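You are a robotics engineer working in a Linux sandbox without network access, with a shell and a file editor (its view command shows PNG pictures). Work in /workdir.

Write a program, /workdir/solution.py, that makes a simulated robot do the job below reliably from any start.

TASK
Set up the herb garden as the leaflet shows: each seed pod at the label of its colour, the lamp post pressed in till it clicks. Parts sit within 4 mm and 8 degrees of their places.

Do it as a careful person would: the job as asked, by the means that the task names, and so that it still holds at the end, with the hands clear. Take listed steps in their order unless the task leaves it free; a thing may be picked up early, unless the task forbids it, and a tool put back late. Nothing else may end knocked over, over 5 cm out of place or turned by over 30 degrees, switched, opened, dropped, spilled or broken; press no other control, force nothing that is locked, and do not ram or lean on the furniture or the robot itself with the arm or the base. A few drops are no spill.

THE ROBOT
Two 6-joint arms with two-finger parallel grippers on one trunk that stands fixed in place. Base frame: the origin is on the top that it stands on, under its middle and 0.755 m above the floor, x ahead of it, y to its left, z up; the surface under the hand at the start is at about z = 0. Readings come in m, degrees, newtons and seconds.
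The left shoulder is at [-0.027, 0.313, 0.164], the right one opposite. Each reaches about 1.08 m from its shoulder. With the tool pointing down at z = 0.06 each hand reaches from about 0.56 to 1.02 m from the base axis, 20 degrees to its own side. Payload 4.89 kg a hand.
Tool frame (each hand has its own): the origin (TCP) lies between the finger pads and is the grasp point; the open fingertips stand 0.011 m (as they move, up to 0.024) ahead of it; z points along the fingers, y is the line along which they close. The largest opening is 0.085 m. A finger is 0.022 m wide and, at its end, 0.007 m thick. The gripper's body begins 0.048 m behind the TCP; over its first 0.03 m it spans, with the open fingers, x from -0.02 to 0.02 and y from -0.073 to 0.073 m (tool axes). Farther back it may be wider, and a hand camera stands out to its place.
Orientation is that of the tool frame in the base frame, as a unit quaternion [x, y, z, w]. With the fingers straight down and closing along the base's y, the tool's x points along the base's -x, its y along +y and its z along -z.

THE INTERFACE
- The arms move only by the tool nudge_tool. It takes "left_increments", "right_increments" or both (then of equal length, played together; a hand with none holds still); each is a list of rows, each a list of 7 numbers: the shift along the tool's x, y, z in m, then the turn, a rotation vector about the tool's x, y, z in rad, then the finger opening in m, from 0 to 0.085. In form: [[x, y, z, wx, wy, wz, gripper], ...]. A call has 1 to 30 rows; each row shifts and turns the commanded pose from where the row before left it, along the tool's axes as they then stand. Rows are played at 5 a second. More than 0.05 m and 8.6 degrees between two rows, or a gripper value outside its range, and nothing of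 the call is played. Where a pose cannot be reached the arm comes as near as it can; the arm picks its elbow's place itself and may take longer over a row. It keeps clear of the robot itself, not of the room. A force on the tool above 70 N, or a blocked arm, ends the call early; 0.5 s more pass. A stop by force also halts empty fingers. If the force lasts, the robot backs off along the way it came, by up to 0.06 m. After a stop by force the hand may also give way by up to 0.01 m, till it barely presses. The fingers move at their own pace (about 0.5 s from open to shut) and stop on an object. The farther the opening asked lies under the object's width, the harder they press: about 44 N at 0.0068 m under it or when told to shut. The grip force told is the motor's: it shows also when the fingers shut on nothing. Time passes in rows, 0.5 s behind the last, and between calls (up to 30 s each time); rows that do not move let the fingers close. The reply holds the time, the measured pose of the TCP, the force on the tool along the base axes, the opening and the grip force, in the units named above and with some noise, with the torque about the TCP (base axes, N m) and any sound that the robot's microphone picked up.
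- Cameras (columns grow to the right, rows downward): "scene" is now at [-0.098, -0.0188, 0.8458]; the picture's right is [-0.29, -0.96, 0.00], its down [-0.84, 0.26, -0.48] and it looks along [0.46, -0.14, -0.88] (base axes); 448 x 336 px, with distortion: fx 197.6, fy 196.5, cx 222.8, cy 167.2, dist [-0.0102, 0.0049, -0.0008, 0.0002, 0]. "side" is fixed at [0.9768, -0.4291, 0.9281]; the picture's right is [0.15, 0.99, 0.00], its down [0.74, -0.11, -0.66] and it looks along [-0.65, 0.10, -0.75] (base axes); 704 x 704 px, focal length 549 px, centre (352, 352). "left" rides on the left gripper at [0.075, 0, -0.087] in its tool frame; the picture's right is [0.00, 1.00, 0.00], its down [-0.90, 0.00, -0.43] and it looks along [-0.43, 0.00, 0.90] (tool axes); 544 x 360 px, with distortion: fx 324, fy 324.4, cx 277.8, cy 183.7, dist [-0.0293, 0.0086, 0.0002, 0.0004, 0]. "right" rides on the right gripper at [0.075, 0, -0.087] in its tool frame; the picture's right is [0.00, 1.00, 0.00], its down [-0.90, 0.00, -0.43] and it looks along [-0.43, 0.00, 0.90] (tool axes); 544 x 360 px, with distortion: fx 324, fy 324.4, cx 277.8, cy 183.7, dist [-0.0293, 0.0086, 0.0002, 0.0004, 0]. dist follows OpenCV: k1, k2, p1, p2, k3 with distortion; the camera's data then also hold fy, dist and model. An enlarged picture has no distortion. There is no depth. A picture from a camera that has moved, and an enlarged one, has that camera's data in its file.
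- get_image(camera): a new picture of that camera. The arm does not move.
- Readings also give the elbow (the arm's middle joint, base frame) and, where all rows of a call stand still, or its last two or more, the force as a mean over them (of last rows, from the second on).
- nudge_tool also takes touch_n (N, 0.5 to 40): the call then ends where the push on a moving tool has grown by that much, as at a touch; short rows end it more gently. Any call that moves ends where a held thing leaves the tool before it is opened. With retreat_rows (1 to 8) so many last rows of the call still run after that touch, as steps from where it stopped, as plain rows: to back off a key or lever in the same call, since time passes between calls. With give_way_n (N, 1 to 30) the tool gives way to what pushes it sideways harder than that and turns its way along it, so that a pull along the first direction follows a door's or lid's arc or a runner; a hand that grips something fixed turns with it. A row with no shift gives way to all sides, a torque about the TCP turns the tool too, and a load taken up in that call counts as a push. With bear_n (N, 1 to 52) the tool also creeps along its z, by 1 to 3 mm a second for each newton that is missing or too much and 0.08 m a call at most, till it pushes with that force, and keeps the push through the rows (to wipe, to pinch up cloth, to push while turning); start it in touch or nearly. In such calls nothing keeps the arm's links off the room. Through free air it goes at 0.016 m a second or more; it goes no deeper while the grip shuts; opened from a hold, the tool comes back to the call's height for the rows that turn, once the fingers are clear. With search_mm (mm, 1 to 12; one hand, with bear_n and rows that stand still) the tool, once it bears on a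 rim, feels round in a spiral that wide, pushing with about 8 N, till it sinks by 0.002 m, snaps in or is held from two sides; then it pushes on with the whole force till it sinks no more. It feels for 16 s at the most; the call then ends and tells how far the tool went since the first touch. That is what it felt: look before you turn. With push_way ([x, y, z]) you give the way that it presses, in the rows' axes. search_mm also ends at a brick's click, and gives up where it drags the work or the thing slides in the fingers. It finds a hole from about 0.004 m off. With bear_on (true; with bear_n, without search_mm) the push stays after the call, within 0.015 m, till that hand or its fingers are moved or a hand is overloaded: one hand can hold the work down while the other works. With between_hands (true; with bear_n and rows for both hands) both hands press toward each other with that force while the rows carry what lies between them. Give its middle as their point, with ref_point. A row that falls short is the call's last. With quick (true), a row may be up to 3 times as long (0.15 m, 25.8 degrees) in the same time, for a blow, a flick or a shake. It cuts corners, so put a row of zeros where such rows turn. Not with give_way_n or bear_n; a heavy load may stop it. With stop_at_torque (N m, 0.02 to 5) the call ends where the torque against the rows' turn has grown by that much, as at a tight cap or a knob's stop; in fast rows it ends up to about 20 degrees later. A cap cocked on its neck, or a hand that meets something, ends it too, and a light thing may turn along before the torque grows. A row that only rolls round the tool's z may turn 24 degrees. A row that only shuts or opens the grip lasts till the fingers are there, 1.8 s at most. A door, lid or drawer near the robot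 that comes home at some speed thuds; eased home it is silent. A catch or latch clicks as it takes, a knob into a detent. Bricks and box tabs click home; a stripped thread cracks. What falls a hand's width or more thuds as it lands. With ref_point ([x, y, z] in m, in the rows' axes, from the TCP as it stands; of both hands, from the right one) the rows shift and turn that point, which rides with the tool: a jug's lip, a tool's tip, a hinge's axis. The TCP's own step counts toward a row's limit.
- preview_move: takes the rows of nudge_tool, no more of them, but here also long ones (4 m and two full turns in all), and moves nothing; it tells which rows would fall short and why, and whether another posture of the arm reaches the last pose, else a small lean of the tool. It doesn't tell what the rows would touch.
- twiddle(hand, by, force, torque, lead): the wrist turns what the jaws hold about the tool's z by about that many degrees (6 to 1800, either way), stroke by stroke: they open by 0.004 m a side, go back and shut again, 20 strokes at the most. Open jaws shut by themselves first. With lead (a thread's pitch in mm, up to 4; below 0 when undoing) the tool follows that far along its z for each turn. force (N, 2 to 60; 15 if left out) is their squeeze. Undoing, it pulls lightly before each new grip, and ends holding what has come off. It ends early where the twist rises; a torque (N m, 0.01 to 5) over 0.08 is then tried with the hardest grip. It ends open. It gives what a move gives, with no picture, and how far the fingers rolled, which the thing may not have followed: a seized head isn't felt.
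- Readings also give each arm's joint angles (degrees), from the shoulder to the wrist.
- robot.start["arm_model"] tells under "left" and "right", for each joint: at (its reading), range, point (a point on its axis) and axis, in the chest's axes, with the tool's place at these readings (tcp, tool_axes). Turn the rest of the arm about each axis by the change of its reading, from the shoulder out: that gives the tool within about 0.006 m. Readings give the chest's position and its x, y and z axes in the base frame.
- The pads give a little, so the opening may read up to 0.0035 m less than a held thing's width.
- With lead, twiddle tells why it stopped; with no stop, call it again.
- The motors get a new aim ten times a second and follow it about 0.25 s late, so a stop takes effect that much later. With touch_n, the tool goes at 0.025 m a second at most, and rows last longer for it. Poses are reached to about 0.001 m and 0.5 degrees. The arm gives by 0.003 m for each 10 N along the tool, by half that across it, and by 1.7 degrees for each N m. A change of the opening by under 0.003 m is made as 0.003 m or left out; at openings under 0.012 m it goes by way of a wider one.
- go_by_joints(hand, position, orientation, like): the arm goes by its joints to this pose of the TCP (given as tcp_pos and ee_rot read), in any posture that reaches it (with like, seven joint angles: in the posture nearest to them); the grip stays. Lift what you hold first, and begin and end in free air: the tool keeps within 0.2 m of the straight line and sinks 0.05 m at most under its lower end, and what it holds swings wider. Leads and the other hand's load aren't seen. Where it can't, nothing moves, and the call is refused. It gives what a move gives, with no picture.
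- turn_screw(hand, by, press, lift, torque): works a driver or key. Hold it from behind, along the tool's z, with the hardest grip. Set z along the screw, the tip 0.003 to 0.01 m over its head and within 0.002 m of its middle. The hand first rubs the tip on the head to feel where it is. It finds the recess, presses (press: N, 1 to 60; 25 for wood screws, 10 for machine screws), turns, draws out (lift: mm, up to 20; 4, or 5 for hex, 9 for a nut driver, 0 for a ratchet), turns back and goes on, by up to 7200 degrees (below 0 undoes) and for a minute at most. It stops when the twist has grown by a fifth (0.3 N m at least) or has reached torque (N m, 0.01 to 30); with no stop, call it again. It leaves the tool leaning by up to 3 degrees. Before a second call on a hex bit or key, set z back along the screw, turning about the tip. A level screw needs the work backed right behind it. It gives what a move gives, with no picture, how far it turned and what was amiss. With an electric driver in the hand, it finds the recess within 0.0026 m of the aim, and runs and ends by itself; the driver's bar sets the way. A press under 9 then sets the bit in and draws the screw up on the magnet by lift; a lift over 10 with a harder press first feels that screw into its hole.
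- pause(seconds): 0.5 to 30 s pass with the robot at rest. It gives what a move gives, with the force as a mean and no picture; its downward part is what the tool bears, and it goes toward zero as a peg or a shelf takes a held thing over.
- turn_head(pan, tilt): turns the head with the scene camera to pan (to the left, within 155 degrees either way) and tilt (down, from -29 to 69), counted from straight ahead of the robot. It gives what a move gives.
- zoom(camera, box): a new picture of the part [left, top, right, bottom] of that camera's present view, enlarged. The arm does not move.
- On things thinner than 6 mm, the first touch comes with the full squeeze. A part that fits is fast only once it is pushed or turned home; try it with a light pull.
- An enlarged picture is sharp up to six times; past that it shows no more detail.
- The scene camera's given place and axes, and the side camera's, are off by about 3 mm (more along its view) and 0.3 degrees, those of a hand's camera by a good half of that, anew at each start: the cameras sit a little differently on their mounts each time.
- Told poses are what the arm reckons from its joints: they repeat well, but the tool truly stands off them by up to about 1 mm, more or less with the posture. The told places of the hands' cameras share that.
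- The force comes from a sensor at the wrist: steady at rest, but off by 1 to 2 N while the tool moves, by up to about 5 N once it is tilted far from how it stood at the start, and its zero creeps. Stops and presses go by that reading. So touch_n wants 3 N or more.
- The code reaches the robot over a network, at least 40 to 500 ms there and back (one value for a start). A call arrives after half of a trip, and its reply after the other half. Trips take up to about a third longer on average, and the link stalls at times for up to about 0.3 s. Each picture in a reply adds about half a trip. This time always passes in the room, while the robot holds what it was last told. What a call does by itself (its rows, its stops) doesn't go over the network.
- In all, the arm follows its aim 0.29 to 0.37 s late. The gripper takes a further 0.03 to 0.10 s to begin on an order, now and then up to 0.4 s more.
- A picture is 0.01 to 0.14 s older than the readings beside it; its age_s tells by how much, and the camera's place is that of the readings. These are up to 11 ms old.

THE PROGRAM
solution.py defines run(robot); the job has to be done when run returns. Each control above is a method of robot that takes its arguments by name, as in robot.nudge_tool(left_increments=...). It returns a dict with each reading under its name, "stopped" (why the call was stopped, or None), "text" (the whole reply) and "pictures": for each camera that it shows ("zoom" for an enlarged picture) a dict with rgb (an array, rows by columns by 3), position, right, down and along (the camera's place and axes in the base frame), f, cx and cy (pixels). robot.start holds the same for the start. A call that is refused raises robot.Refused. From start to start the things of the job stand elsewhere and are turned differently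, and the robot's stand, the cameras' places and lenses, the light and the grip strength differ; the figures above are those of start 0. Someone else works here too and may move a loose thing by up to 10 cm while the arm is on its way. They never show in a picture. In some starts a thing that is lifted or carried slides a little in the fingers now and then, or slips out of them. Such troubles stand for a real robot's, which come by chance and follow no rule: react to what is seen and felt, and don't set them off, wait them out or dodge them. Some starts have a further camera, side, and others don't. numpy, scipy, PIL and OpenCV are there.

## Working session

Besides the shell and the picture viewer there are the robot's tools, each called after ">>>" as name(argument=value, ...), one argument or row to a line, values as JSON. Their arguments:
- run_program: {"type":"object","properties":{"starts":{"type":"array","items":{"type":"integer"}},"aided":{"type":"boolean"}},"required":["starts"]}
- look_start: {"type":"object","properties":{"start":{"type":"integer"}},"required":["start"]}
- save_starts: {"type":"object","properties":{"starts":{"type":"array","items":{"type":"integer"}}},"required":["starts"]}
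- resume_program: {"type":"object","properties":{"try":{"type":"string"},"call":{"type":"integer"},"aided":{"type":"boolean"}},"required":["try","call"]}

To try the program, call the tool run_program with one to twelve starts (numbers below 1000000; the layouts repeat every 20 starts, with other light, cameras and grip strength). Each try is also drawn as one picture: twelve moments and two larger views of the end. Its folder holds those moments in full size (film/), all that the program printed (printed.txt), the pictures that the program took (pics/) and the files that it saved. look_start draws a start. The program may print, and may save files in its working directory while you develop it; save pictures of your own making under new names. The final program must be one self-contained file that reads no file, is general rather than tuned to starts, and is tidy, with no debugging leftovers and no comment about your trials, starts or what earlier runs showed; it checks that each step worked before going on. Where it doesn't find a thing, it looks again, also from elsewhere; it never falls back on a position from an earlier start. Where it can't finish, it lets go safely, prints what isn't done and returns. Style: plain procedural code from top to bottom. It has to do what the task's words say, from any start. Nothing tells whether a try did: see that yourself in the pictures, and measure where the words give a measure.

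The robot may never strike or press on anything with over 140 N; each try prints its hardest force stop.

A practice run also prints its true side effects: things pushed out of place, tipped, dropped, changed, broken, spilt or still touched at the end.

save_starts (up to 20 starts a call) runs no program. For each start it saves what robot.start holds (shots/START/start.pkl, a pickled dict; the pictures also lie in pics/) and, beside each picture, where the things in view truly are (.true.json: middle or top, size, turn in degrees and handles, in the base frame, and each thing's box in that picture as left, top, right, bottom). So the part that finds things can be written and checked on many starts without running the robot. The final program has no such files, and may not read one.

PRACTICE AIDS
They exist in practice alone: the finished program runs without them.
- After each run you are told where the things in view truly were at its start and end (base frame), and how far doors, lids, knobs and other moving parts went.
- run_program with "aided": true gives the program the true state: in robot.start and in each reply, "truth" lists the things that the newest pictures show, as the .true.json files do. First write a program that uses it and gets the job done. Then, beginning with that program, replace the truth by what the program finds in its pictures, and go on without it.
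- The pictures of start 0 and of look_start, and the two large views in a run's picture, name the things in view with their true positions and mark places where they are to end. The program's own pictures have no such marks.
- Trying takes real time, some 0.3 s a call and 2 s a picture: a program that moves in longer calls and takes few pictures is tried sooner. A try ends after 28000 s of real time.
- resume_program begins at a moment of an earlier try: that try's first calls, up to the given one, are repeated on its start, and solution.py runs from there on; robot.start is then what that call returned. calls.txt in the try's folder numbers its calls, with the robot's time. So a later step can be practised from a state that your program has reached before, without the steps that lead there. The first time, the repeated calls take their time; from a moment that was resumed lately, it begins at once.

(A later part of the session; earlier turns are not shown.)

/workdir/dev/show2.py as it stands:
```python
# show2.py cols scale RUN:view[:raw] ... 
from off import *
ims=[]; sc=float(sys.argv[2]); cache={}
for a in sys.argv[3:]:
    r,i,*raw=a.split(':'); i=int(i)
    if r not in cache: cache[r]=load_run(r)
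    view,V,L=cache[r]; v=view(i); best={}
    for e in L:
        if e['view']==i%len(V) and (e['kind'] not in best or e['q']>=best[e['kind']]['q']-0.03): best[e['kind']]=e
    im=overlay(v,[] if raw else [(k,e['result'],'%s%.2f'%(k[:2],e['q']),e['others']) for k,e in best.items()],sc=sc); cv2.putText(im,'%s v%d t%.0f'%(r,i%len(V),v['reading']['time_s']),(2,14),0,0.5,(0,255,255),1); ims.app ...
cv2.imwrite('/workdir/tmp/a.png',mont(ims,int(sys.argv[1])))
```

>>> run_program(
  starts=[80,81,82,84,85,86,87,88,89,90,93,95],
)

```text
start 80: the program ran to its end; ended at 1388 s after 642 calls; force stops 1, the hardest at 83 N; side effects: none; picture: runs/029_start80/film.png
truly, at the start (base frame, m): herb garden tank middle [0.334, -0.156, 0.038], turned -88.0 degrees; water circulator middle [0.25, 0.067, 0.025], turned 0.0 degrees; planting deck middle [0.375, 0.231, 0.019], turned -180.0 degrees; water gauge middle [0.315, 0.067, 0.039], turned -90.0 degrees; net basket middle [0.247, -0.38, 0.03], turned -90.0 degrees; sprouting dome middle [0.247, -0.55, 0.024], turned -90.0 degrees; net basket middle [0.311, -0.38, 0.03], turned -90.0 degrees; sprouting dome middle [0.311, -0.55, 0.024], turned -90.0 degrees; net basket middle [0.375, -0.38, 0.03], turned -90.0 degrees; sprouting dome middle [0.375, -0.55, 0.024], turned -90.0 degrees; net basket middle [0.439, -0.38, 0.03], turned -90.0 degrees; sprouting dome middle [0.439, -0.55, 0.024], turned -90.0 degrees; net basket middle [0.503, -0.38, 0.03], turned -90.0 degrees; sprouting dome middle [0.503, -0.55, 0.024], turned -90.0 degrees; green seed pod middle [0.439, -0.465, 0.034], turned -90.0 degrees; yellow seed pod middle [0.247, -0.465, 0.034], turned -90.0 degrees
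truly, at the end (base frame, m): herb garden tank middle [0.332, -0.157, 0.038], turned -89.0 degrees; water circulator middle [0.307, -0.063, 0.027], turned -89.0 degrees; planting deck middle [0.32, -0.158, 0.082], turned -89.0 degrees; water gauge middle [0.307, -0.242, 0.064], turned -90.0 degrees; net basket middle [0.339, -0.27, 0.071], turned -108.0 degrees; sprouting dome middle [0.247, -0.55, 0.024], turned -90.0 degrees; net basket middle [0.339, -0.214, 0.071], turned -92.0 degrees; sprouting dome middle [0.311, -0.55, 0.024], turned -90.0 degrees; net basket middle [0.337, -0.158, 0.071], turned -106.0 degrees; sprouting dome middle [0.375, -0.55, 0.024], turned -90.0 degrees; net basket middle [0.337, -0.101, 0.071], turned -107.0 degrees; sprouting dome middle [0.439, -0.55, 0.024], turned -90.0 degrees; net basket middle [0.337, -0.046, 0.071], turned -90.0 degrees; sprouting dome middle [0.503, -0.55, 0.024], turned -90.0 degrees; green seed pod middle [0.336, -0.045, 0.079], turned 34.0 degrees; yellow seed pod middle [0.337, -0.102, 0.079], turned -89.0 degrees
Not done: pod 5, dome 1, dome 2, dome 3, dome 4, dome 5, post, lamp | cpu 350 views 160

start 81: the program ran to its end; ended at 1229 s after 597 calls; force stops 0; side effects: none; picture: runs/029_start81/film.png
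truly, at the start (base frame, m): herb garden tank middle [0.287, -0.16, 0.038], turned 33.0 degrees; water circulator middle [0.25, 0.067, 0.025], turned 0.0 degrees; planting deck middle [0.375, 0.231, 0.019], turned -180.0 degrees; water gauge middle [0.315, 0.067, 0.039], turned -90.0 degrees; net basket middle [0.247, -0.38, 0.03], turned -90.0 degrees; sprouting dome middle [0.247, -0.55, 0.024], turned -90.0 degrees; net basket middle [0.311, -0.359, 0.03], turned -118.0 degrees; sprouting dome middle [0.311, -0.55, 0.024], turned -90.0 degrees; net basket middle [0.375, -0.38, 0.03], turned -90.0 degrees; sprouting dome middle [0.375, -0.55, 0.024], turned -90.0 degrees; net basket middle [0.439, -0.38, 0.03], turned -90.0 degrees; sprouting dome middle [0.439, -0.55, 0.024], turned -90.0 degrees; net basket middle [0.503, -0.38, 0.03], turned -90.0 degrees; sprouting dome middle [0.503, -0.55, 0.024], turned -90.0 degrees; green seed pod middle [0.439, -0.465, 0.034], turned -90.0 degrees; yellow seed pod middle [0.247, -0.465, 0.034], turned -90.0 degrees
truly, at the end (base frame, m): herb garden tank middle [0.287, -0.16, 0.038], turned 33.0 degrees; water circulator middle [0.221, -0.232, 0.027], turned -148.0 degrees; planting deck middle [0.294, -0.171, 0.082], turned 33.0 degrees; water gauge middle [0.371, -0.137, 0.064], turned -75.0 degrees; net basket middle [0.379, -0.095, 0.071], turned -77.0 degrees; sprouting dome middle [0.379, -0.095, 0.102], turned -73.0 degrees; net basket middle [0.333, -0.126, 0.071], turned -113.0 degrees; sprouting dome middle [0.333, -0.127, 0.102], turned -89.0 degrees; net basket middle [0.283, -0.156, 0.071], turned 147.0 degrees; sprouting dome middle [0.283, -0.155, 0.102], turned 163.0 degrees; net basket middle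 [0.238, -0.185, 0.071], turned -87.0 degrees; sprouting dome middle [0.237, -0.186, 0.102], turned -111.0 degrees; net basket middle [0.19, -0.216, 0.071], turned -87.0 degrees; sprouting dome middle [0.19, -0.216, 0.102], turned -87.0 degrees; green seed pod middle [0.189, -0.215, 0.079], turned -126.0 degrees; yellow seed pod middle [0.238, -0.186, 0.079], turned -87.0 degrees
Not done: post, lamp | cpu 188 views 143

start 82: the program ran to its end; ended at 806 s after 363 calls; force stops 0; side effects: none; picture: runs/029_start82/film.png
truly, at the start (base frame, m): herb garden tank middle [0.351, -0.147, 0.038], turned -86.0 degrees; water circulator middle [0.25, 0.067, 0.025], turned 0.0 degrees; planting deck middle [0.375, 0.231, 0.019], turned -180.0 degrees; water gauge middle [0.315, 0.067, 0.039], turned -90.0 degrees; net basket middle [0.247, -0.38, 0.03], turned -90.0 degrees; sprouting dome middle [0.247, -0.55, 0.024], turned -90.0 degrees; net basket middle [0.311, -0.38, 0.03], turned -90.0 degrees; sprouting dome middle [0.311, -0.55, 0.024], turned -90.0 degrees; net basket middle [0.375, -0.38, 0.03], turned -90.0 degrees; sprouting dome middle [0.375, -0.55, 0.024], turned -90.0 degrees; net basket middle [0.439, -0.38, 0.03], turned -90.0 degrees; sprouting dome middle [0.439, -0.55, 0.024], turned -90.0 degrees; net basket middle [0.503, -0.38, 0.03], turned -90.0 degrees; sprouting dome middle [0.503, -0.55, 0.024], turned -90.0 degrees; green seed pod middle [0.439, -0.465, 0.034], turned -90.0 degrees; yellow seed pod middle [0.247, -0.465, 0.034], turned -90.0 degrees
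truly, at the end (base frame, m): herb garden tank middle [0.351, -0.147, 0.038], turned -86.0 degrees; water circulator middle [0.322, -0.054, 0.027], turned 94.0 degrees; planting deck middle [0.339, -0.148, 0.082], turned -86.0 degrees; water gauge middle [0.332, -0.233, 0.064], turned -95.0 degrees; net basket middle [0.264, -0.277, 0.017], turned 29.0 degrees; sprouting dome middle [0.247, -0.55, 0.024], turned -90.0 degrees; net basket middle [0.362, -0.202, 0.071], turned -40.0 degrees; sprouting dome middle [0.311, -0.55, 0.024], turned -90.0 degrees; net basket middle [0.357, -0.147, 0.071], turned -131.0 degrees; sprouting dome middle [0.375, -0.55, 0.024], turned -90.0 degrees; net basket middle [0.352, -0.092, 0.071], turned -132.0 degrees; sprouting dome middle [0.439, -0.55, 0.024], turned -90.0 degrees; net basket middle [0.349, -0.035, 0.071], turned -86.0 degrees; sprouting dome middle [0.503, -0.55, 0.024], turned -90.0 degrees; green seed pod middle [0.439, -0.465, 0.034], turned -90.0 degrees; yellow seed pod middle [0.247, -0.465, 0.034], turned -90.0 degrees
Not done: basket 5, pod 1, pod 2, pod 3, pod 4, pod 5, dome 1, dome 2, dome 3, dome 4, dom | cpu 344 views 98

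start 84: the program ran to its end; ended at 1161 s after 565 calls; force stops 0; side effects: none; picture: runs/029_start84/film.png
truly, at the start (base frame, m): herb garden tank middle [0.327, -0.086, 0.038], turned 1.0 degrees; water circulator middle [0.25, 0.067, 0.025], turned 0.0 degrees; planting deck middle [0.375, 0.231, 0.019], turned -180.0 degrees; water gauge middle [0.315, 0.067, 0.039], turned -90.0 degrees; net basket middle [0.247, -0.38, 0.03], turned -90.0 degrees; sprouting dome middle [0.247, -0.55, 0.024], turned -90.0 degrees; net basket middle [0.311, -0.38, 0.03], turned -90.0 degrees; sprouting dome middle [0.311, -0.55, 0.024], turned -90.0 degrees; net basket middle [0.375, -0.38, 0.03], turned -90.0 degrees; sprouting dome middle [0.375, -0.55, 0.024], turned -90.0 degrees; net basket middle [0.439, -0.38, 0.03], turned -90.0 degrees; sprouting dome middle [0.439, -0.55, 0.024], turned -90.0 degrees; net basket middle [0.503, -0.38, 0.03], turned -90.0 degrees; sprouting dome middle [0.503, -0.55, 0.024], turned -90.0 degrees; green seed pod middle [0.439, -0.465, 0.034], turned -90.0 degrees; yellow seed pod middle [0.247, -0.465, 0.034], turned -90.0 degrees
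truly, at the end (base frame, m): herb garden tank middle [0.327, -0.086, 0.038], turned 1.0 degrees; water circulator middle [0.232, -0.113, 0.027], turned 2.0 degrees; planting deck middle [0.327, -0.099, 0.082], turned 1.0 degrees; water gauge middle [0.41, -0.11, 0.064], turned -88.0 degrees; net basket middle [0.439, -0.079, 0.071], turned -89.0 degrees; sprouting dome middle [0.439, -0.079, 0.102], turned -168.0 degrees; net basket middle [0.382, -0.08, 0.071], turned -88.0 degrees; sprouting dome middle [0.383, -0.08, 0.102], turned -89.0 degrees; net basket middle [0.326, -0.08, 0.071], turned -94.0 degrees; sprouting dome middle [0.27, -0.08, 0.102], turned -89.0 degrees; net basket middle [0.27, -0.081, 0.071], turned -103.0 degrees; sprouting dome middle [0.327, -0.081, 0.102], turned -89.0 degrees; net basket middle [0.215, -0.083, 0.071], turned -89.0 degrees; sprouting dome middle [0.215, -0.083, 0.102], turned -93.0 degrees; green seed pod middle [0.214, -0.083, 0.079], turned -88.0 degrees; yellow seed pod middle [0.27, -0.08, 0.079], turned -89.0 degrees
Not done: post, lamp | cpu 208 views 135

start 85: the program ran to its end; ended at 1130 s after 635 calls; force stops 0; side effects: none; picture: runs/029_start85/film.png
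truly, at the start (base frame, m): herb garden tank middle [0.343, -0.154, 0.038], turned -89.0 degrees; water circulator middle [0.25, 0.067, 0.025], turned 0.0 degrees; planting deck middle [0.375, 0.231, 0.019], turned -180.0 degrees; water gauge middle [0.325, 0.047, 0.039], turned 31.0 degrees; net basket middle [0.247, -0.38, 0.03], turned -90.0 degrees; sprouting dome middle [0.247, -0.55, 0.024], turned -90.0 degrees; net basket middle [0.311, -0.38, 0.03], turned -90.0 degrees; sprouting dome middle [0.311, -0.55, 0.024], turned -90.0 degrees; net basket middle [0.375, -0.38, 0.03], turned -90.0 degrees; sprouting dome middle [0.375, -0.55, 0.024], turned -90.0 degrees; net basket middle [0.439, -0.38, 0.03], turned -90.0 degrees; sprouting dome middle [0.439, -0.55, 0.024], turned -90.0 degrees; net basket middle [0.503, -0.38, 0.03], turned -90.0 degrees; sprouting dome middle [0.503, -0.55, 0.024], turned -90.0 degrees; green seed pod middle [0.439, -0.465, 0.034], turned -90.0 degrees; yellow seed pod middle [0.247, -0.465, 0.034], turned -90.0 degrees
truly, at the end (base frame, m): herb garden tank middle [0.343, -0.154, 0.038], turned -89.0 degrees; water circulator middle [0.317, -0.06, 0.027], turned -89.0 degrees; planting deck middle [0.331, -0.155, 0.082], turned -89.0 degrees; water gauge middle [0.32, -0.239, 0.064], turned -10.0 degrees; net basket middle [0.351, -0.267, 0.071], turned -100.0 degrees; sprouting dome middle [0.352, -0.267, 0.102], turned -52.0 degrees; net basket middle [0.349, -0.21, 0.071], turned -96.0 degrees; sprouting dome middle [0.349, -0.21, 0.102], turned -136.0 degrees; net basket middle [0.35, -0.154, 0.071], turned -101.0 degrees; sprouting dome middle [0.347, -0.098, 0.102], turned -125.0 degrees; net basket middle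 [0.347, -0.098, 0.071], turned -83.0 degrees; sprouting dome middle [0.349, -0.154, 0.102], turned -97.0 degrees; net basket middle [0.346, -0.042, 0.071], turned -88.0 degrees; sprouting dome middle [0.346, -0.042, 0.102], turned -125.0 degrees; green seed pod middle [0.346, -0.042, 0.079], turned -89.0 degrees; yellow seed pod middle [0.347, -0.098, 0.079], turned -88.0 degrees
Not done: post, lamp | cpu 204 views 155

start 86: the program ran to its end; ended at 1122 s after 612 calls; force stops 0; side effects: none; picture: runs/029_start86/film.png
truly, at the start (base frame, m): herb garden tank middle [0.362, -0.15, 0.038], turned 8.0 degrees; water circulator middle [0.25, 0.067, 0.025], turned 0.0 degrees; planting deck middle [0.375, 0.231, 0.019], turned -180.0 degrees; water gauge middle [0.318, 0.041, 0.039], turned 136.0 degrees; net basket middle [0.247, -0.38, 0.03], turned -90.0 degrees; sprouting dome middle [0.247, -0.55, 0.024], turned -90.0 degrees; net basket middle [0.311, -0.38, 0.03], turned -90.0 degrees; sprouting dome middle [0.311, -0.55, 0.024], turned -90.0 degrees; net basket middle [0.375, -0.38, 0.03], turned -90.0 degrees; sprouting dome middle [0.375, -0.55, 0.024], turned -90.0 degrees; net basket middle [0.439, -0.38, 0.03], turned -90.0 degrees; sprouting dome middle [0.439, -0.55, 0.024], turned -90.0 degrees; net basket middle [0.503, -0.38, 0.03], turned -90.0 degrees; sprouting dome middle [0.503, -0.55, 0.024], turned -90.0 degrees; green seed pod middle [0.439, -0.465, 0.034], turned -90.0 degrees; yellow seed pod middle [0.247, -0.465, 0.034], turned -90.0 degrees
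truly, at the end (base frame, m): herb garden tank middle [0.362, -0.15, 0.038], turned 8.0 degrees; water circulator middle [0.271, -0.188, 0.027], turned 8.0 degrees; planting deck middle [0.364, -0.163, 0.082], turned 8.0 degrees; water gauge middle [0.448, -0.164, 0.064], turned 116.0 degrees; net basket middle [0.473, -0.13, 0.071], turned -83.0 degrees; sprouting dome middle [0.417, -0.137, 0.102], turned -82.0 degrees; net basket middle [0.417, -0.137, 0.071], turned -97.0 degrees; sprouting dome middle [0.473, -0.13, 0.102], turned -99.0 degrees; net basket middle [0.361, -0.145, 0.071], turned -98.0 degrees; sprouting dome middle [0.361, -0.145, 0.102], turned -82.0 degrees; net basket middle [0.306, -0.152, 0.071], turned -97.0 degrees; sprouting dome middle [0.306, -0.152, 0.102], turned 47.0 degrees; net basket middle [0.249, -0.159, 0.071], turned -97.0 degrees; sprouting dome middle [0.249, -0.159, 0.102], turned -105.0 degrees; green seed pod middle [0.25, -0.159, 0.079], turned -97.0 degrees; yellow seed pod middle [0.307, -0.152, 0.079], turned -97.0 degrees
Not done: post, lamp | cpu 204 views 147

start 87: the program ran to its end; ended at 1375 s after 627 calls; force stops 0; side effects: none; picture: runs/029_start87/film.png
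truly, at the start (base frame, m): herb garden tank middle [0.29, -0.154, 0.038], turned 26.0 degrees; water circulator middle [0.25, 0.067, 0.025], turned 0.0 degrees; planting deck middle [0.375, 0.231, 0.019], turned -180.0 degrees; water gauge middle [0.315, 0.067, 0.039], turned -90.0 degrees; net basket middle [0.247, -0.38, 0.03], turned -90.0 degrees; sprouting dome middle [0.247, -0.55, 0.024], turned -90.0 degrees; net basket middle [0.311, -0.409, 0.03], turned -50.0 degrees; sprouting dome middle [0.311, -0.55, 0.024], turned -90.0 degrees; net basket middle [0.375, -0.38, 0.03], turned -90.0 degrees; sprouting dome middle [0.375, -0.55, 0.024], turned -90.0 degrees; net basket middle [0.439, -0.38, 0.03], turned -90.0 degrees; sprouting dome middle [0.439, -0.55, 0.024], turned -90.0 degrees; net basket middle [0.503, -0.38, 0.03], turned -90.0 degrees; sprouting dome middle [0.503, -0.55, 0.024], turned -90.0 degrees; green seed pod middle [0.439, -0.465, 0.034], turned -90.0 degrees; yellow seed pod middle [0.247, -0.465, 0.034], turned -90.0 degrees
truly, at the end (base frame, m): herb garden tank middle [0.29, -0.154, 0.038], turned 26.0 degrees; water circulator middle [0.216, -0.218, 0.027], turned 28.0 degrees; planting deck middle [0.295, -0.165, 0.082], turned 26.0 degrees; water gauge middle [0.376, -0.14, 0.064], turned -82.0 degrees; net basket middle [0.388, -0.1, 0.071], turned -82.0 degrees; sprouting dome middle [0.388, -0.1, 0.102], turned 23.0 degrees; net basket middle [0.338, -0.123, 0.071], turned -50.0 degrees; sprouting dome middle [0.338, -0.122, 0.102], turned -79.0 degrees; net basket middle [0.288, -0.149, 0.071], turned -94.0 degrees; sprouting dome middle [0.288, -0.149, 0.102], turned -106.0 degrees; net basket middle [0.237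, -0.174, 0.071], turned -95.0 degrees; sprouting dome middle [0.237, -0.173, 0.102], turned -63.0 degrees; net basket middle [0.187, -0.199, 0.071], turned -94.0 degrees; sprouting dome middle [0.187, -0.199, 0.102], turned 137.0 degrees; green seed pod middle [0.186, -0.199, 0.079], turned -93.0 degrees; yellow seed pod middle [0.238, -0.175, 0.079], turned -93.0 degrees
Not done: post, lamp | cpu 228 views 149

start 88: the program ran to its end; ended at 1587 s after 648 calls; force stops 0; side effects: none; picture: runs/029_start88/film.png
truly, at the start (base frame, m): herb garden tank middle [0.327, -0.118, 0.038], turned -5.0 degrees; water circulator middle [0.25, 0.067, 0.025], turned 0.0 degrees; planting deck middle [0.375, 0.231, 0.019], turned -180.0 degrees; water gauge middle [0.315, 0.067, 0.039], turned -90.0 degrees; net basket middle [0.247, -0.38, 0.03], turned -90.0 degrees; sprouting dome middle [0.247, -0.55, 0.024], turned -90.0 degrees; net basket middle [0.311, -0.38, 0.03], turned -90.0 degrees; sprouting dome middle [0.311, -0.55, 0.024], turned -90.0 degrees; net basket middle [0.375, -0.38, 0.03], turned -90.0 degrees; sprouting dome middle [0.375, -0.55, 0.024], turned -90.0 degrees; net basket middle [0.439, -0.38, 0.03], turned -90.0 degrees; sprouting dome middle [0.439, -0.55, 0.024], turned -90.0 degrees; net basket middle [0.503, -0.38, 0.03], turned -90.0 degrees; sprouting dome middle [0.503, -0.55, 0.024], turned -90.0 degrees; green seed pod middle [0.439, -0.465, 0.034], turned -90.0 degrees; yellow seed pod middle [0.247, -0.465, 0.034], turned -90.0 degrees
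truly, at the end (base frame, m): herb garden tank middle [0.324, -0.101, 0.038], turned -14.0 degrees; water circulator middle [0.227, -0.102, 0.027], turned 167.0 degrees; planting deck middle [0.322, -0.114, 0.082], turned -14.0 degrees; water gauge middle [0.4, -0.147, 0.064], turned -89.0 degrees; net basket middle [0.435, -0.122, 0.071], turned -88.0 degrees; sprouting dome middle [0.247, -0.55, 0.024], turned -90.0 degrees; net basket middle [0.38, -0.11, 0.071], turned -103.0 degrees; sprouting dome middle [0.311, -0.55, 0.024], turned -90.0 degrees; net basket middle [0.326, -0.097, 0.071], turned -88.0 degrees; sprouting dome middle [0.375, -0.55, 0.024], turned -90.0 degrees; net basket middle [0.272, -0.084, 0.071], turned -89.0 degrees; sprouting dome middle [0.439, -0.55, 0.024], turned -90.0 degrees; net basket middle [0.218, -0.07, 0.071], turned -89.0 degrees; sprouting dome middle [0.366, -0.251, 0.018], turned -92.0 degrees; green seed pod middle [0.218, -0.07, 0.079], turned -88.0 degrees; yellow seed pod middle [0.272, -0.083, 0.079], turned -101.0 degrees
Not done: dome 1, dome 2, dome 3, dome 4, dome 5, post, lamp | cpu 561 views 165

start 89: the program ran to its end; ended at 881 s after 261 calls; force stops 0; side effects: none; picture: runs/029_start89/film.png
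truly, at the start (base frame, m): herb garden tank middle [0.354, -0.117, 0.038], turned -175.0 degrees; water circulator middle [0.25, 0.067, 0.025], turned 0.0 degrees; planting deck middle [0.375, 0.231, 0.019], turned -180.0 degrees; water gauge middle [0.352, 0.052, 0.039], turned 105.0 degrees; net basket middle [0.247, -0.38, 0.03], turned -90.0 degrees; sprouting dome middle [0.247, -0.55, 0.024], turned -90.0 degrees; net basket middle [0.346, -0.4, 0.03], turned -147.0 degrees; sprouting dome middle [0.311, -0.55, 0.024], turned -90.0 degrees; net basket middle [0.334, -0.311, 0.024], turned -127.0 degrees; sprouting dome middle [0.375, -0.55, 0.024], turned -90.0 degrees; net basket middle [0.439, -0.38, 0.03], turned -90.0 degrees; sprouting dome middle [0.439, -0.55, 0.024], turned -90.0 degrees; net basket middle [0.503, -0.38, 0.03], turned -90.0 degrees; sprouting dome middle [0.503, -0.55, 0.024], turned -90.0 degrees; green seed pod middle [0.439, -0.465, 0.034], turned -90.0 degrees; yellow seed pod middle [0.247, -0.465, 0.034], turned -90.0 degrees
truly, at the end (base frame, m): herb garden tank middle [0.356, -0.179, 0.038], turned -174.0 degrees; water circulator middle [0.258, 0.053, 0.03], turned -134.0 degrees; planting deck middle [0.375, 0.231, 0.019], turned -180.0 degrees; water gauge middle [0.352, 0.052, 0.039], turned 105.0 degrees; net basket middle [0.247, -0.38, 0.03], turned -90.0 degrees; sprouting dome middle [0.247, -0.55, 0.024], turned -90.0 degrees; net basket middle [0.346, -0.4, 0.03], turned -147.0 degrees; sprouting dome middle [0.311, -0.55, 0.024], turned -90.0 degrees; net basket middle [0.334, -0.311, 0.024], turned -127.0 degrees; sprouting dome middle [0.375, -0.55, 0.024], turned -90.0 degrees; net basket middle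 [0.439, -0.38, 0.03], turned -90.0 degrees; sprouting dome middle [0.439, -0.55, 0.024], turned -90.0 degrees; net basket middle [0.503, -0.38, 0.03], turned -90.0 degrees; sprouting dome middle [0.503, -0.55, 0.024], turned -90.0 degrees; green seed pod middle [0.439, -0.465, 0.034], turned -90.0 degrees; yellow seed pod middle [0.247, -0.465, 0.034], turned -90.0 degrees
Not done: circulator, deck, gauge, basket 1, basket 2, basket 3, basket 4, basket 5, pod 1 | cpu 670 views 62

start 90: the program ran to its end; ended at 1576 s after 703 calls; force stops 0; side effects: none; picture: runs/029_start90/film.png
truly, at the start (base frame, m): herb garden tank middle [0.305, -0.148, 0.038], turned -153.0 degrees; water circulator middle [0.25, 0.067, 0.025], turned 0.0 degrees; planting deck middle [0.375, 0.231, 0.019], turned -180.0 degrees; water gauge middle [0.315, 0.067, 0.039], turned -90.0 degrees; net basket middle [0.247, -0.38, 0.03], turned -90.0 degrees; sprouting dome middle [0.247, -0.55, 0.024], turned -90.0 degrees; net basket middle [0.311, -0.38, 0.03], turned -90.0 degrees; sprouting dome middle [0.311, -0.55, 0.024], turned -90.0 degrees; net basket middle [0.375, -0.38, 0.03], turned -90.0 degrees; sprouting dome middle [0.375, -0.55, 0.024], turned -90.0 degrees; net basket middle [0.439, -0.38, 0.03], turned -90.0 degrees; sprouting dome middle [0.439, -0.55, 0.024], turned -90.0 degrees; net basket middle [0.503, -0.38, 0.03], turned -90.0 degrees; sprouting dome middle [0.503, -0.55, 0.024], turned -90.0 degrees; green seed pod middle [0.439, -0.465, 0.034], turned -90.0 degrees; yellow seed pod middle [0.247, -0.465, 0.034], turned -90.0 degrees
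truly, at the end (base frame, m): herb garden tank middle [0.304, -0.147, 0.038], turned -153.0 degrees; water circulator middle [0.377, -0.083, 0.027], turned 27.0 degrees; planting deck middle [0.299, -0.137, 0.082], turned -153.0 degrees; water gauge middle [0.219, -0.163, 0.064], turned -82.0 degrees; net basket middle [0.208, -0.205, 0.071], turned -93.0 degrees; sprouting dome middle [0.209, -0.205, 0.102], turned -78.0 degrees; net basket middle [0.259, -0.178, 0.071], turned -98.0 degrees; sprouting dome middle [0.259, -0.178, 0.102], turned -133.0 degrees; net basket middle [0.308, -0.152, 0.071], turned -93.0 degrees; sprouting dome middle [0.357, -0.126, 0.102], turned -63.0 degrees; net basket middle [0.357, -0.127, 0.071], turned -93.0 degrees; sprouting dome middle [0.308, -0.152, 0.102], turned 132.0 degrees; net basket middle [0.407, -0.102, 0.071], turned -93.0 degrees; sprouting dome middle [0.407, -0.103, 0.102], turned -93.0 degrees; green seed pod middle [0.407, -0.102, 0.079], turned 160.0 degrees; yellow seed pod middle [0.358, -0.127, 0.079], turned -93.0 degrees
Not done: post, lamp | cpu 355 views 167

start 93: the program ran to its end; ended at 1139 s after 590 calls; force stops 0; side effects: none; picture: runs/029_start93/film.png
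truly, at the start (base frame, m): herb garden tank middle [0.354, -0.127, 0.038], turned 19.0 degrees; water circulator middle [0.25, 0.067, 0.025], turned 0.0 degrees; planting deck middle [0.375, 0.231, 0.019], turned -180.0 degrees; water gauge middle [0.315, 0.067, 0.039], turned -90.0 degrees; net basket middle [0.247, -0.38, 0.03], turned -90.0 degrees; sprouting dome middle [0.247, -0.55, 0.024], turned -90.0 degrees; net basket middle [0.312, -0.37, 0.03], turned -86.0 degrees; sprouting dome middle [0.311, -0.55, 0.024], turned -90.0 degrees; net basket middle [0.375, -0.38, 0.03], turned -90.0 degrees; sprouting dome middle [0.375, -0.55, 0.024], turned -90.0 degrees; net basket middle [0.439, -0.38, 0.03], turned -90.0 degrees; sprouting dome middle [0.439, -0.55, 0.024], turned -90.0 degrees; net basket middle [0.503, -0.38, 0.03], turned -90.0 degrees; sprouting dome middle [0.503, -0.55, 0.024], turned -90.0 degrees; green seed pod middle [0.439, -0.465, 0.034], turned -90.0 degrees; yellow seed pod middle [0.247, -0.465, 0.034], turned -90.0 degrees
truly, at the end (base frame, m): herb garden tank middle [0.354, -0.127, 0.038], turned 19.0 degrees; water circulator middle [0.272, -0.181, 0.027], turned -161.0 degrees; planting deck middle [0.358, -0.139, 0.082], turned 19.0 degrees; water gauge middle [0.442, -0.125, 0.064], turned -89.0 degrees; net basket middle [0.458, -0.085, 0.071], turned -90.0 degrees; sprouting dome middle [0.406, -0.104, 0.102], turned -177.0 degrees; net basket middle [0.405, -0.105, 0.071], turned -81.0 degrees; sprouting dome middle [0.458, -0.085, 0.102], turned -71.0 degrees; net basket middle [0.352, -0.122, 0.071], turned -88.0 degrees; sprouting dome middle [0.353, -0.121, 0.102], turned -71.0 degrees; net basket middle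 [0.299, -0.139, 0.071], turned -87.0 degrees; sprouting dome middle [0.299, -0.139, 0.102], turned -71.0 degrees; net basket middle [0.247, -0.157, 0.071], turned -86.0 degrees; sprouting dome middle [0.246, -0.157, 0.102], turned -78.0 degrees; green seed pod middle [0.247, -0.158, 0.079], turned -86.0 degrees; yellow seed pod middle [0.299, -0.14, 0.079], turned -86.0 degrees
Not done: post, lamp | cpu 186 views 140

start 95: the program ran to its end; ended at 1186 s after 616 calls; force stops 0; side effects: none; picture: runs/029_start95/film.png
truly, at the start (base frame, m): herb garden tank middle [0.293, -0.138, 0.038], turned -149.0 degrees; water circulator middle [0.2, 0.067, 0.025], turned 0.0 degrees; planting deck middle [0.325, 0.231, 0.019], turned -180.0 degrees; water gauge middle [0.265, 0.067, 0.039], turned -90.0 degrees; net basket middle [0.197, -0.38, 0.03], turned -90.0 degrees; sprouting dome middle [0.197, -0.55, 0.024], turned -90.0 degrees; net basket middle [0.251, -0.394, 0.03], turned 87.0 degrees; sprouting dome middle [0.261, -0.55, 0.024], turned -90.0 degrees; net basket middle [0.325, -0.38, 0.03], turned -90.0 degrees; sprouting dome middle [0.325, -0.55, 0.024], turned -90.0 degrees; net basket middle [0.389, -0.38, 0.03], turned -90.0 degrees; sprouting dome middle [0.389, -0.55, 0.024], turned -90.0 degrees; net basket middle [0.453, -0.38, 0.03], turned -90.0 degrees; sprouting dome middle [0.453, -0.55, 0.024], turned -90.0 degrees; green seed pod middle [0.389, -0.465, 0.034], turned -90.0 degrees; yellow seed pod middle [0.197, -0.465, 0.034], turned -90.0 degrees
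truly, at the end (base frame, m): herb garden tank middle [0.292, -0.137, 0.038], turned -148.0 degrees; water circulator middle [0.36, -0.066, 0.027], turned -148.0 degrees; planting deck middle [0.285, -0.128, 0.082], turned -148.0 degrees; water gauge middle [0.207, -0.161, 0.064], turned -137.0 degrees; net basket middle [0.199, -0.202, 0.071], turned -78.0 degrees; sprouting dome middle [0.199, -0.202, 0.102], turned 7.0 degrees; net basket middle [0.246, -0.171, 0.071], turned 70.0 degrees; sprouting dome middle [0.247, -0.171, 0.102], turned 16.0 degrees; net basket middle [0.295, -0.142, 0.071], turned -89.0 degrees; sprouting dome middle [0.295, -0.142, 0.102], turned -80.0 degrees; net basket middle [0.343, -0.113, 0.071], turned -88.0 degrees; sprouting dome middle [0.343, -0.113, 0.102], turned -88.0 degrees; net basket middle [0.389, -0.084, 0.071], turned -39.0 degrees; sprouting dome middle [0.39, -0.085, 0.102], turned -88.0 degrees; green seed pod middle [0.39, -0.084, 0.079], turned -85.0 degrees; yellow seed pod middle [0.343, -0.113, 0.079], turned -88.0 degrees
Not done: post, lamp | cpu 206 views 148
```

```bash
cd /workdir; for d in runs/029_*; do echo "$d drops $(grep -c SABOT $d/log.txt) nat $(grep -c 'left the tool' $d/log.txt) $(grep -E '^Stopped' $d/log.txt)"; done; awk '/^pod 5/{p=1} p' runs/029_start80/log.txt | grep -E '^[a-zA-Z]|SABOT|examine|plan|grip|hover|right t|slipped|way' | cut -c1-200 | head -50
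```

```text
runs/029_start80 drops 3 nat 0 Stopped: the pod 5 could not be put in.
runs/029_start81 drops 6 nat 0 Stopped: test over.
runs/029_start82 drops 2 nat 0 Stopped: the basket 5 could not be put in.
runs/029_start84 drops 5 nat 0 Stopped: test over.
runs/029_start85 drops 7 nat 1 Stopped: test over.
runs/029_start86 drops 5 nat 1 Stopped: test over.
runs/029_start87 drops 6 nat 0 Stopped: test over.
runs/029_start88 drops 2 nat 1 Stopped: the dome 1 could not be put in.
runs/029_start89 drops 1 nat 1 Stopped: the circulator could not be put in.
runs/029_start90 drops 5 nat 4 Stopped: test over.
runs/029_start93 drops 3 nat 0 Stopped: test over.
runs/029_start95 drops 4 nat 3 Stopped: test over.
pod 5
  . plan pod at [ 311.43 -464.56    5.85] cost -8.43 depth 13.0 tilts 0.0 0.04 turns 41.75 -2.59 refused 0 (v95 t765)
  . hover pod [ 310.78 -464.3     7.46] moved [-0.65  0.26  1.62  0.    0.04  0.01] 1.0 (v96 t771)
  . grip 24.8 18.8 [ 0.26 -0.8  -0.12 -0.12 -0.05 -0.07] [-0.3, 1.2, 0.6] (v96 t777)
  . way [ 52.  77. 102.] (v96 t777)
  SABOTAGE 18 [ 344.6 -338.3  158.2]
  it slipped out
  . examine pod [ 340.   -406.06   16.92] tilt 84.27 low 5.13 0.9 True 0.65 round 0.73 0.84 (v100 t810)
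  . no plan 0 31 0 (v100 t810)
  . plan pod at [ 340.82 -378.21   14.12] cost 4.9 depth 6.95 tilts 24.27 60.04 turns 136.78 53.82 refused 0 (v100 t810)
  . hover pod [ 340.62 -377.68   14.4 ] moved [-0.33 -0.22 -0.5   0.06 -0.08 -0.01] 1.0 (v101 t817)
  . grip 24.8 18.7 [-0.37  0.64  0.01  0.07  0.02 -0.32] [0.1, 1.2, 0.7] (v101 t823)
  . way [ 62.  87. 137.] (v101 t823)
  . way [104.] (v102 t830)
    [right t=844] [ 339.7 -429.6   35.3] [-0.1, 1.8, 0.6] stopped in row 9 (right hand): TOUCH
  . examine pod [ 339.94 -405.93   18.17] tilt 83.98 low 6.41 0.91 True 0.66 round 0.77 0.79 (v107 t877)
  . no plan 0 31 0 (v107 t877)
  . plan pod at [ 340.76 -378.1    15.23] cost 4.88 depth 6.95 tilts 23.98 60.04 turns 136.56 53.82 refused 0 (v107 t877)
  . hover pod [ 340.44 -377.96   14.74] moved [ 0.48 -0.32 -0.18  0.05 -0.05 -0.01] 0.99 (v108 t885)
  . grip 24.8 18.2 [-0.13 -0.07 -0.09  0.25  0.04  0.29] [-0.1, 2.2, 0.1] (v108 t892)
  . way [ 62.  87. 137.] (v108 t892)
  . way [104.] (v109 t898)
    [right t=913] [ 338.9 -430.1   35.3] [-0.1, 1.3, 0.9] stopped in row 8 (right hand): TOUCH
  . examine pod [ 339.58 -406.23   18.44] tilt 83.68 low 6.72 0.92 True 0.68 round 0.77 0.79 (v114 t947)
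  . no plan 0 31 0 (v114 t947)
  . plan pod at [ 340.55 -378.42   15.36] cost 4.86 depth 6.95 tilts 23.7 60.04 turns 136.9 53.89 refused 0 (v114 t947)
  . hover pod [ 340.26 -378.82   14.79] moved [ 0.61 -0.29  0.34  0.07  0.01 -0.01] 0.98 (v115 t953)
  . grip 24.8 18.4 [ 0.22  0.25  0.24 -0.06 -0.07 -0.08] [-0.1, 2.4, 0.5] (v115 t959)
  . way [ 63.  88. 138.] (v115 t959)
  . way [104.] (v116 t967)
    [right t=981] [ 339.6 -430.7   34.6] [-0.6, 1.4, 0.4] stopped in row 9 (right hand): TOUCH
  . examine pod [ 340.4  -406.51   17.37] tilt 83.93 low 5.62 0.91 True 0.67 round 0.79 0.72 (v121 t1014)
  . no plan 0 31 0 (v121 t1014)
  . plan pod at [ 341.5  -378.69   14.41] cost 4.88 depth 6.95 tilts 23.93 60.04 turns 135.87 53.84 refused 0 (v121 t1014)
  . hover pod [ 341.38 -378.25   14.56] moved [-0.2  -0.14 -0.42  0.05 -0.   -0.01] 0.98 (v122 t1022)
  . grip 24.8 18.8 [ 0.29 -0.3  -0.22  0.04 -0.    0.29] [-0.4, 1.6, -0.1] (v122 t1027)
  . way [ 62.  87. 137.] (v122 t1027)
  . way [104.] (v123 t1034)
    [right t=1049] [ 339.3 -429.8   35.6] [0.1, 1.7, -0.2] stopped in row 10 (right hand): TOUCH
  . examine pod [ 340.16 -405.71   17.37] tilt 83.93 low 5.62 0.92 True 0.68 round 0.79 0.73 (v128 t1080)
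  . no plan 0 31 0 (v128 t1080)
  . plan pod at [ 341.27 -377.89   14.41] cost 4.89 depth 6.95 tilts 23.94 60.04 turns 135.78 53.87 refused 0 (v128 t1080)
  . hover pod [ 341.   -377.4    14.56] moved [-0.2  -0.29 -0.46  0.11 -0.01 -0.01] 0.99 (v129 t1086)
  . grip 24.8 18.7 [-0.23 -0.44 -0.15  0.09 -0.2  -0.04] [-0.2, 2.4, 0.3] (v129 t1093)
  . way [ 62.  87. 137.] (v129 t1093)
  . way [105.] (v130 t1100)
    [right t=1114] [ 338.3 -429.4   35.3] [0.4, 1.8, 0.7] stopped in row 9 (right hand): TOUCH
  . examine pod [ 338.93 -405.53   17.91] tilt 84.28 low 6.12 0.93 True 0.68 round 0.71 0.8 (v135 t1146)
  . no plan 0 31 0 (v135 t1146)
  . plan pod at [ 340.18 -377.69   15.12] cost 4.92 depth 6.95 tilts 24.28 60.04 turns 136.02 53.81 refused 0 (v135 t1146)
```

```bash
cd /workdir; awk '/^pod 5/{p=1} p' runs/029_start80/log.txt | sed -n '18,30p' | cut -c1-200; echo ...; grep -n -B9 -A4 -i 'force on the tool\|too high\|backed\|blocked' runs/029_start80/log.txt | cut -c1-330 | head -40; cd dev; python3 show2.py 2 1.0 029_start80:102 029_start80:103
```

```text
  . way [ 62.  87. 137.] (v101 t823)
  . in hand [-1.05  0.45 -0.23  0.01 -0.15  0.09] 0.8 (v102 t830)
  . sight deck [ 0.  0.  0. -0.  0.  0.] 0.0 (v102 t830)
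  . way [104.] (v102 t830)
  . in hand [-0.49  0.5  -0.13 -0.01 -0.12 -0.04] 0.9 (v103 t836)
    [right t=844] [ 339.7 -429.6   35.3] [-0.1, 1.8, 0.6] stopped in row 9 (right hand): TOUCH
  . sight deck [ 0.13 -0.21  0.   -0.    0.    0.01] 0.97 (v104 t854)
  . seen dom(311,-550)0.86 dom(247,-549)0.83 dom(375,-550)0.82 dom(439,-550)0.71 dom(503,-549)0.62 (v105 t857)
  . fallen (339,-407,16)83/0.73 (345,-413,56)77/0.68 (338,-382,56)94/0.67 (363,-423,14)85/0.51 (339,-441,15)90/0.47 (340,-422,31)178/0.47 (352,-409,94)94/0.47 (329,-422,15)93/0.46 (v105 t857)
  . examine pod [ 339.94 -405.93   18.17] tilt 83.98 low 6.41 0.91 True 0.66 round 0.77 0.79 (v107 t877)
  . no plan 0 31 0 (v107 t877)
  . plan pod at [ 340.76 -378.1    15.23] cost 4.88 depth 6.95 tilts 23.98 60.04 turns 136.56 53.82 refused 0 (v107 t877)
  . hover pod [ 340.44 -377.96   14.74] moved [ 0.48 -0.32 -0.18  0.05 -0.05 -0.01] 0.99 (v108 t885)
...
127-  . way [ 52.  77. 102.] (v58 t458)
128-  SABOTAGE 17 [ 426.1 -185.   107.6]
129-  it slipped out
130-  . sight deck [ 0.01 -0.03 -0.01  0.    0.   -0.03] 0.97 (v59 t466)
131-  . seen pod(503,-465)1.28 pod(375,-464)1.22 pod(247,-464)1.10 pod(311,-465)0.78 dom(247,-549)0.90 dom(375,-550)0.80 dom(310,-549)0.78 dom(503,-550)0.69 dom(439,-550)0.61 (v60 t469)
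132-  . fallen (415,-257,14)84/0.95 (390,-272,15)81/0.59 (393,-268,57)81/0.58 (398,-285,57)84/0.57 (405,-242,56)82/0.52 (417,-271,31)172/0.52 (421,-286,15)86/0.50 (414,-279,57)75/0.50 (v60 t469)
133-  . examine pod [ 415.06 -255.57   11.42] tilt 84.45 low -0.39 0.8 True 0.54 round 0.6 0.6 (v62 t497)
134-  . no plan 0 31 0 (v62 t497)
135-  . plan pod at [ 409.14 -228.34    8.71] cost 13.79 depth 2 tilts 64.45 20.04 turns -47.27 -120.16 refused 0 (v62 t497)
136:    [right t=509] [ 425.4 -292.5   92.1] [0.3, 0.2, 5.5] stopped in row 4 (right hand): the force on the tool passed its limit at 83 N (the readings are from after the stop); the commanded pose is now the measured one
137-  . sight deck [ 0.38 -1.61  0.   -0.    0.01 -0.86] 0.95 (v63 t514)
138-  . seen pod(503,-465)1.29 pod(375,-464)1.11 pod(247,-464)1.08 pod(311,-465)0.87 dom(375,-549)0.85 dom(246,-549)0.85 dom(311,-550)0.73 dom(503,-550)0.55 dom(439,-550)0.53 (v64 t517)
139-  . fallen (392,-267,57)80/0.57 (398,-286,57)82/0.55 (416,-271,31)173/0.52 (421,-286,15)87/0.48 (402,-276,15)79/0.47 (383,-259,94)79/0.41 (434,-271,15)95/0.38 (415,-257,15)84/0.37 (v64 t517)
140-  . examine pod [ 371.01 -283.2    31.76] tilt 122.71 low 6.91 0.63 False 0.12 round 0.0 0.0 (v66 t542)
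```

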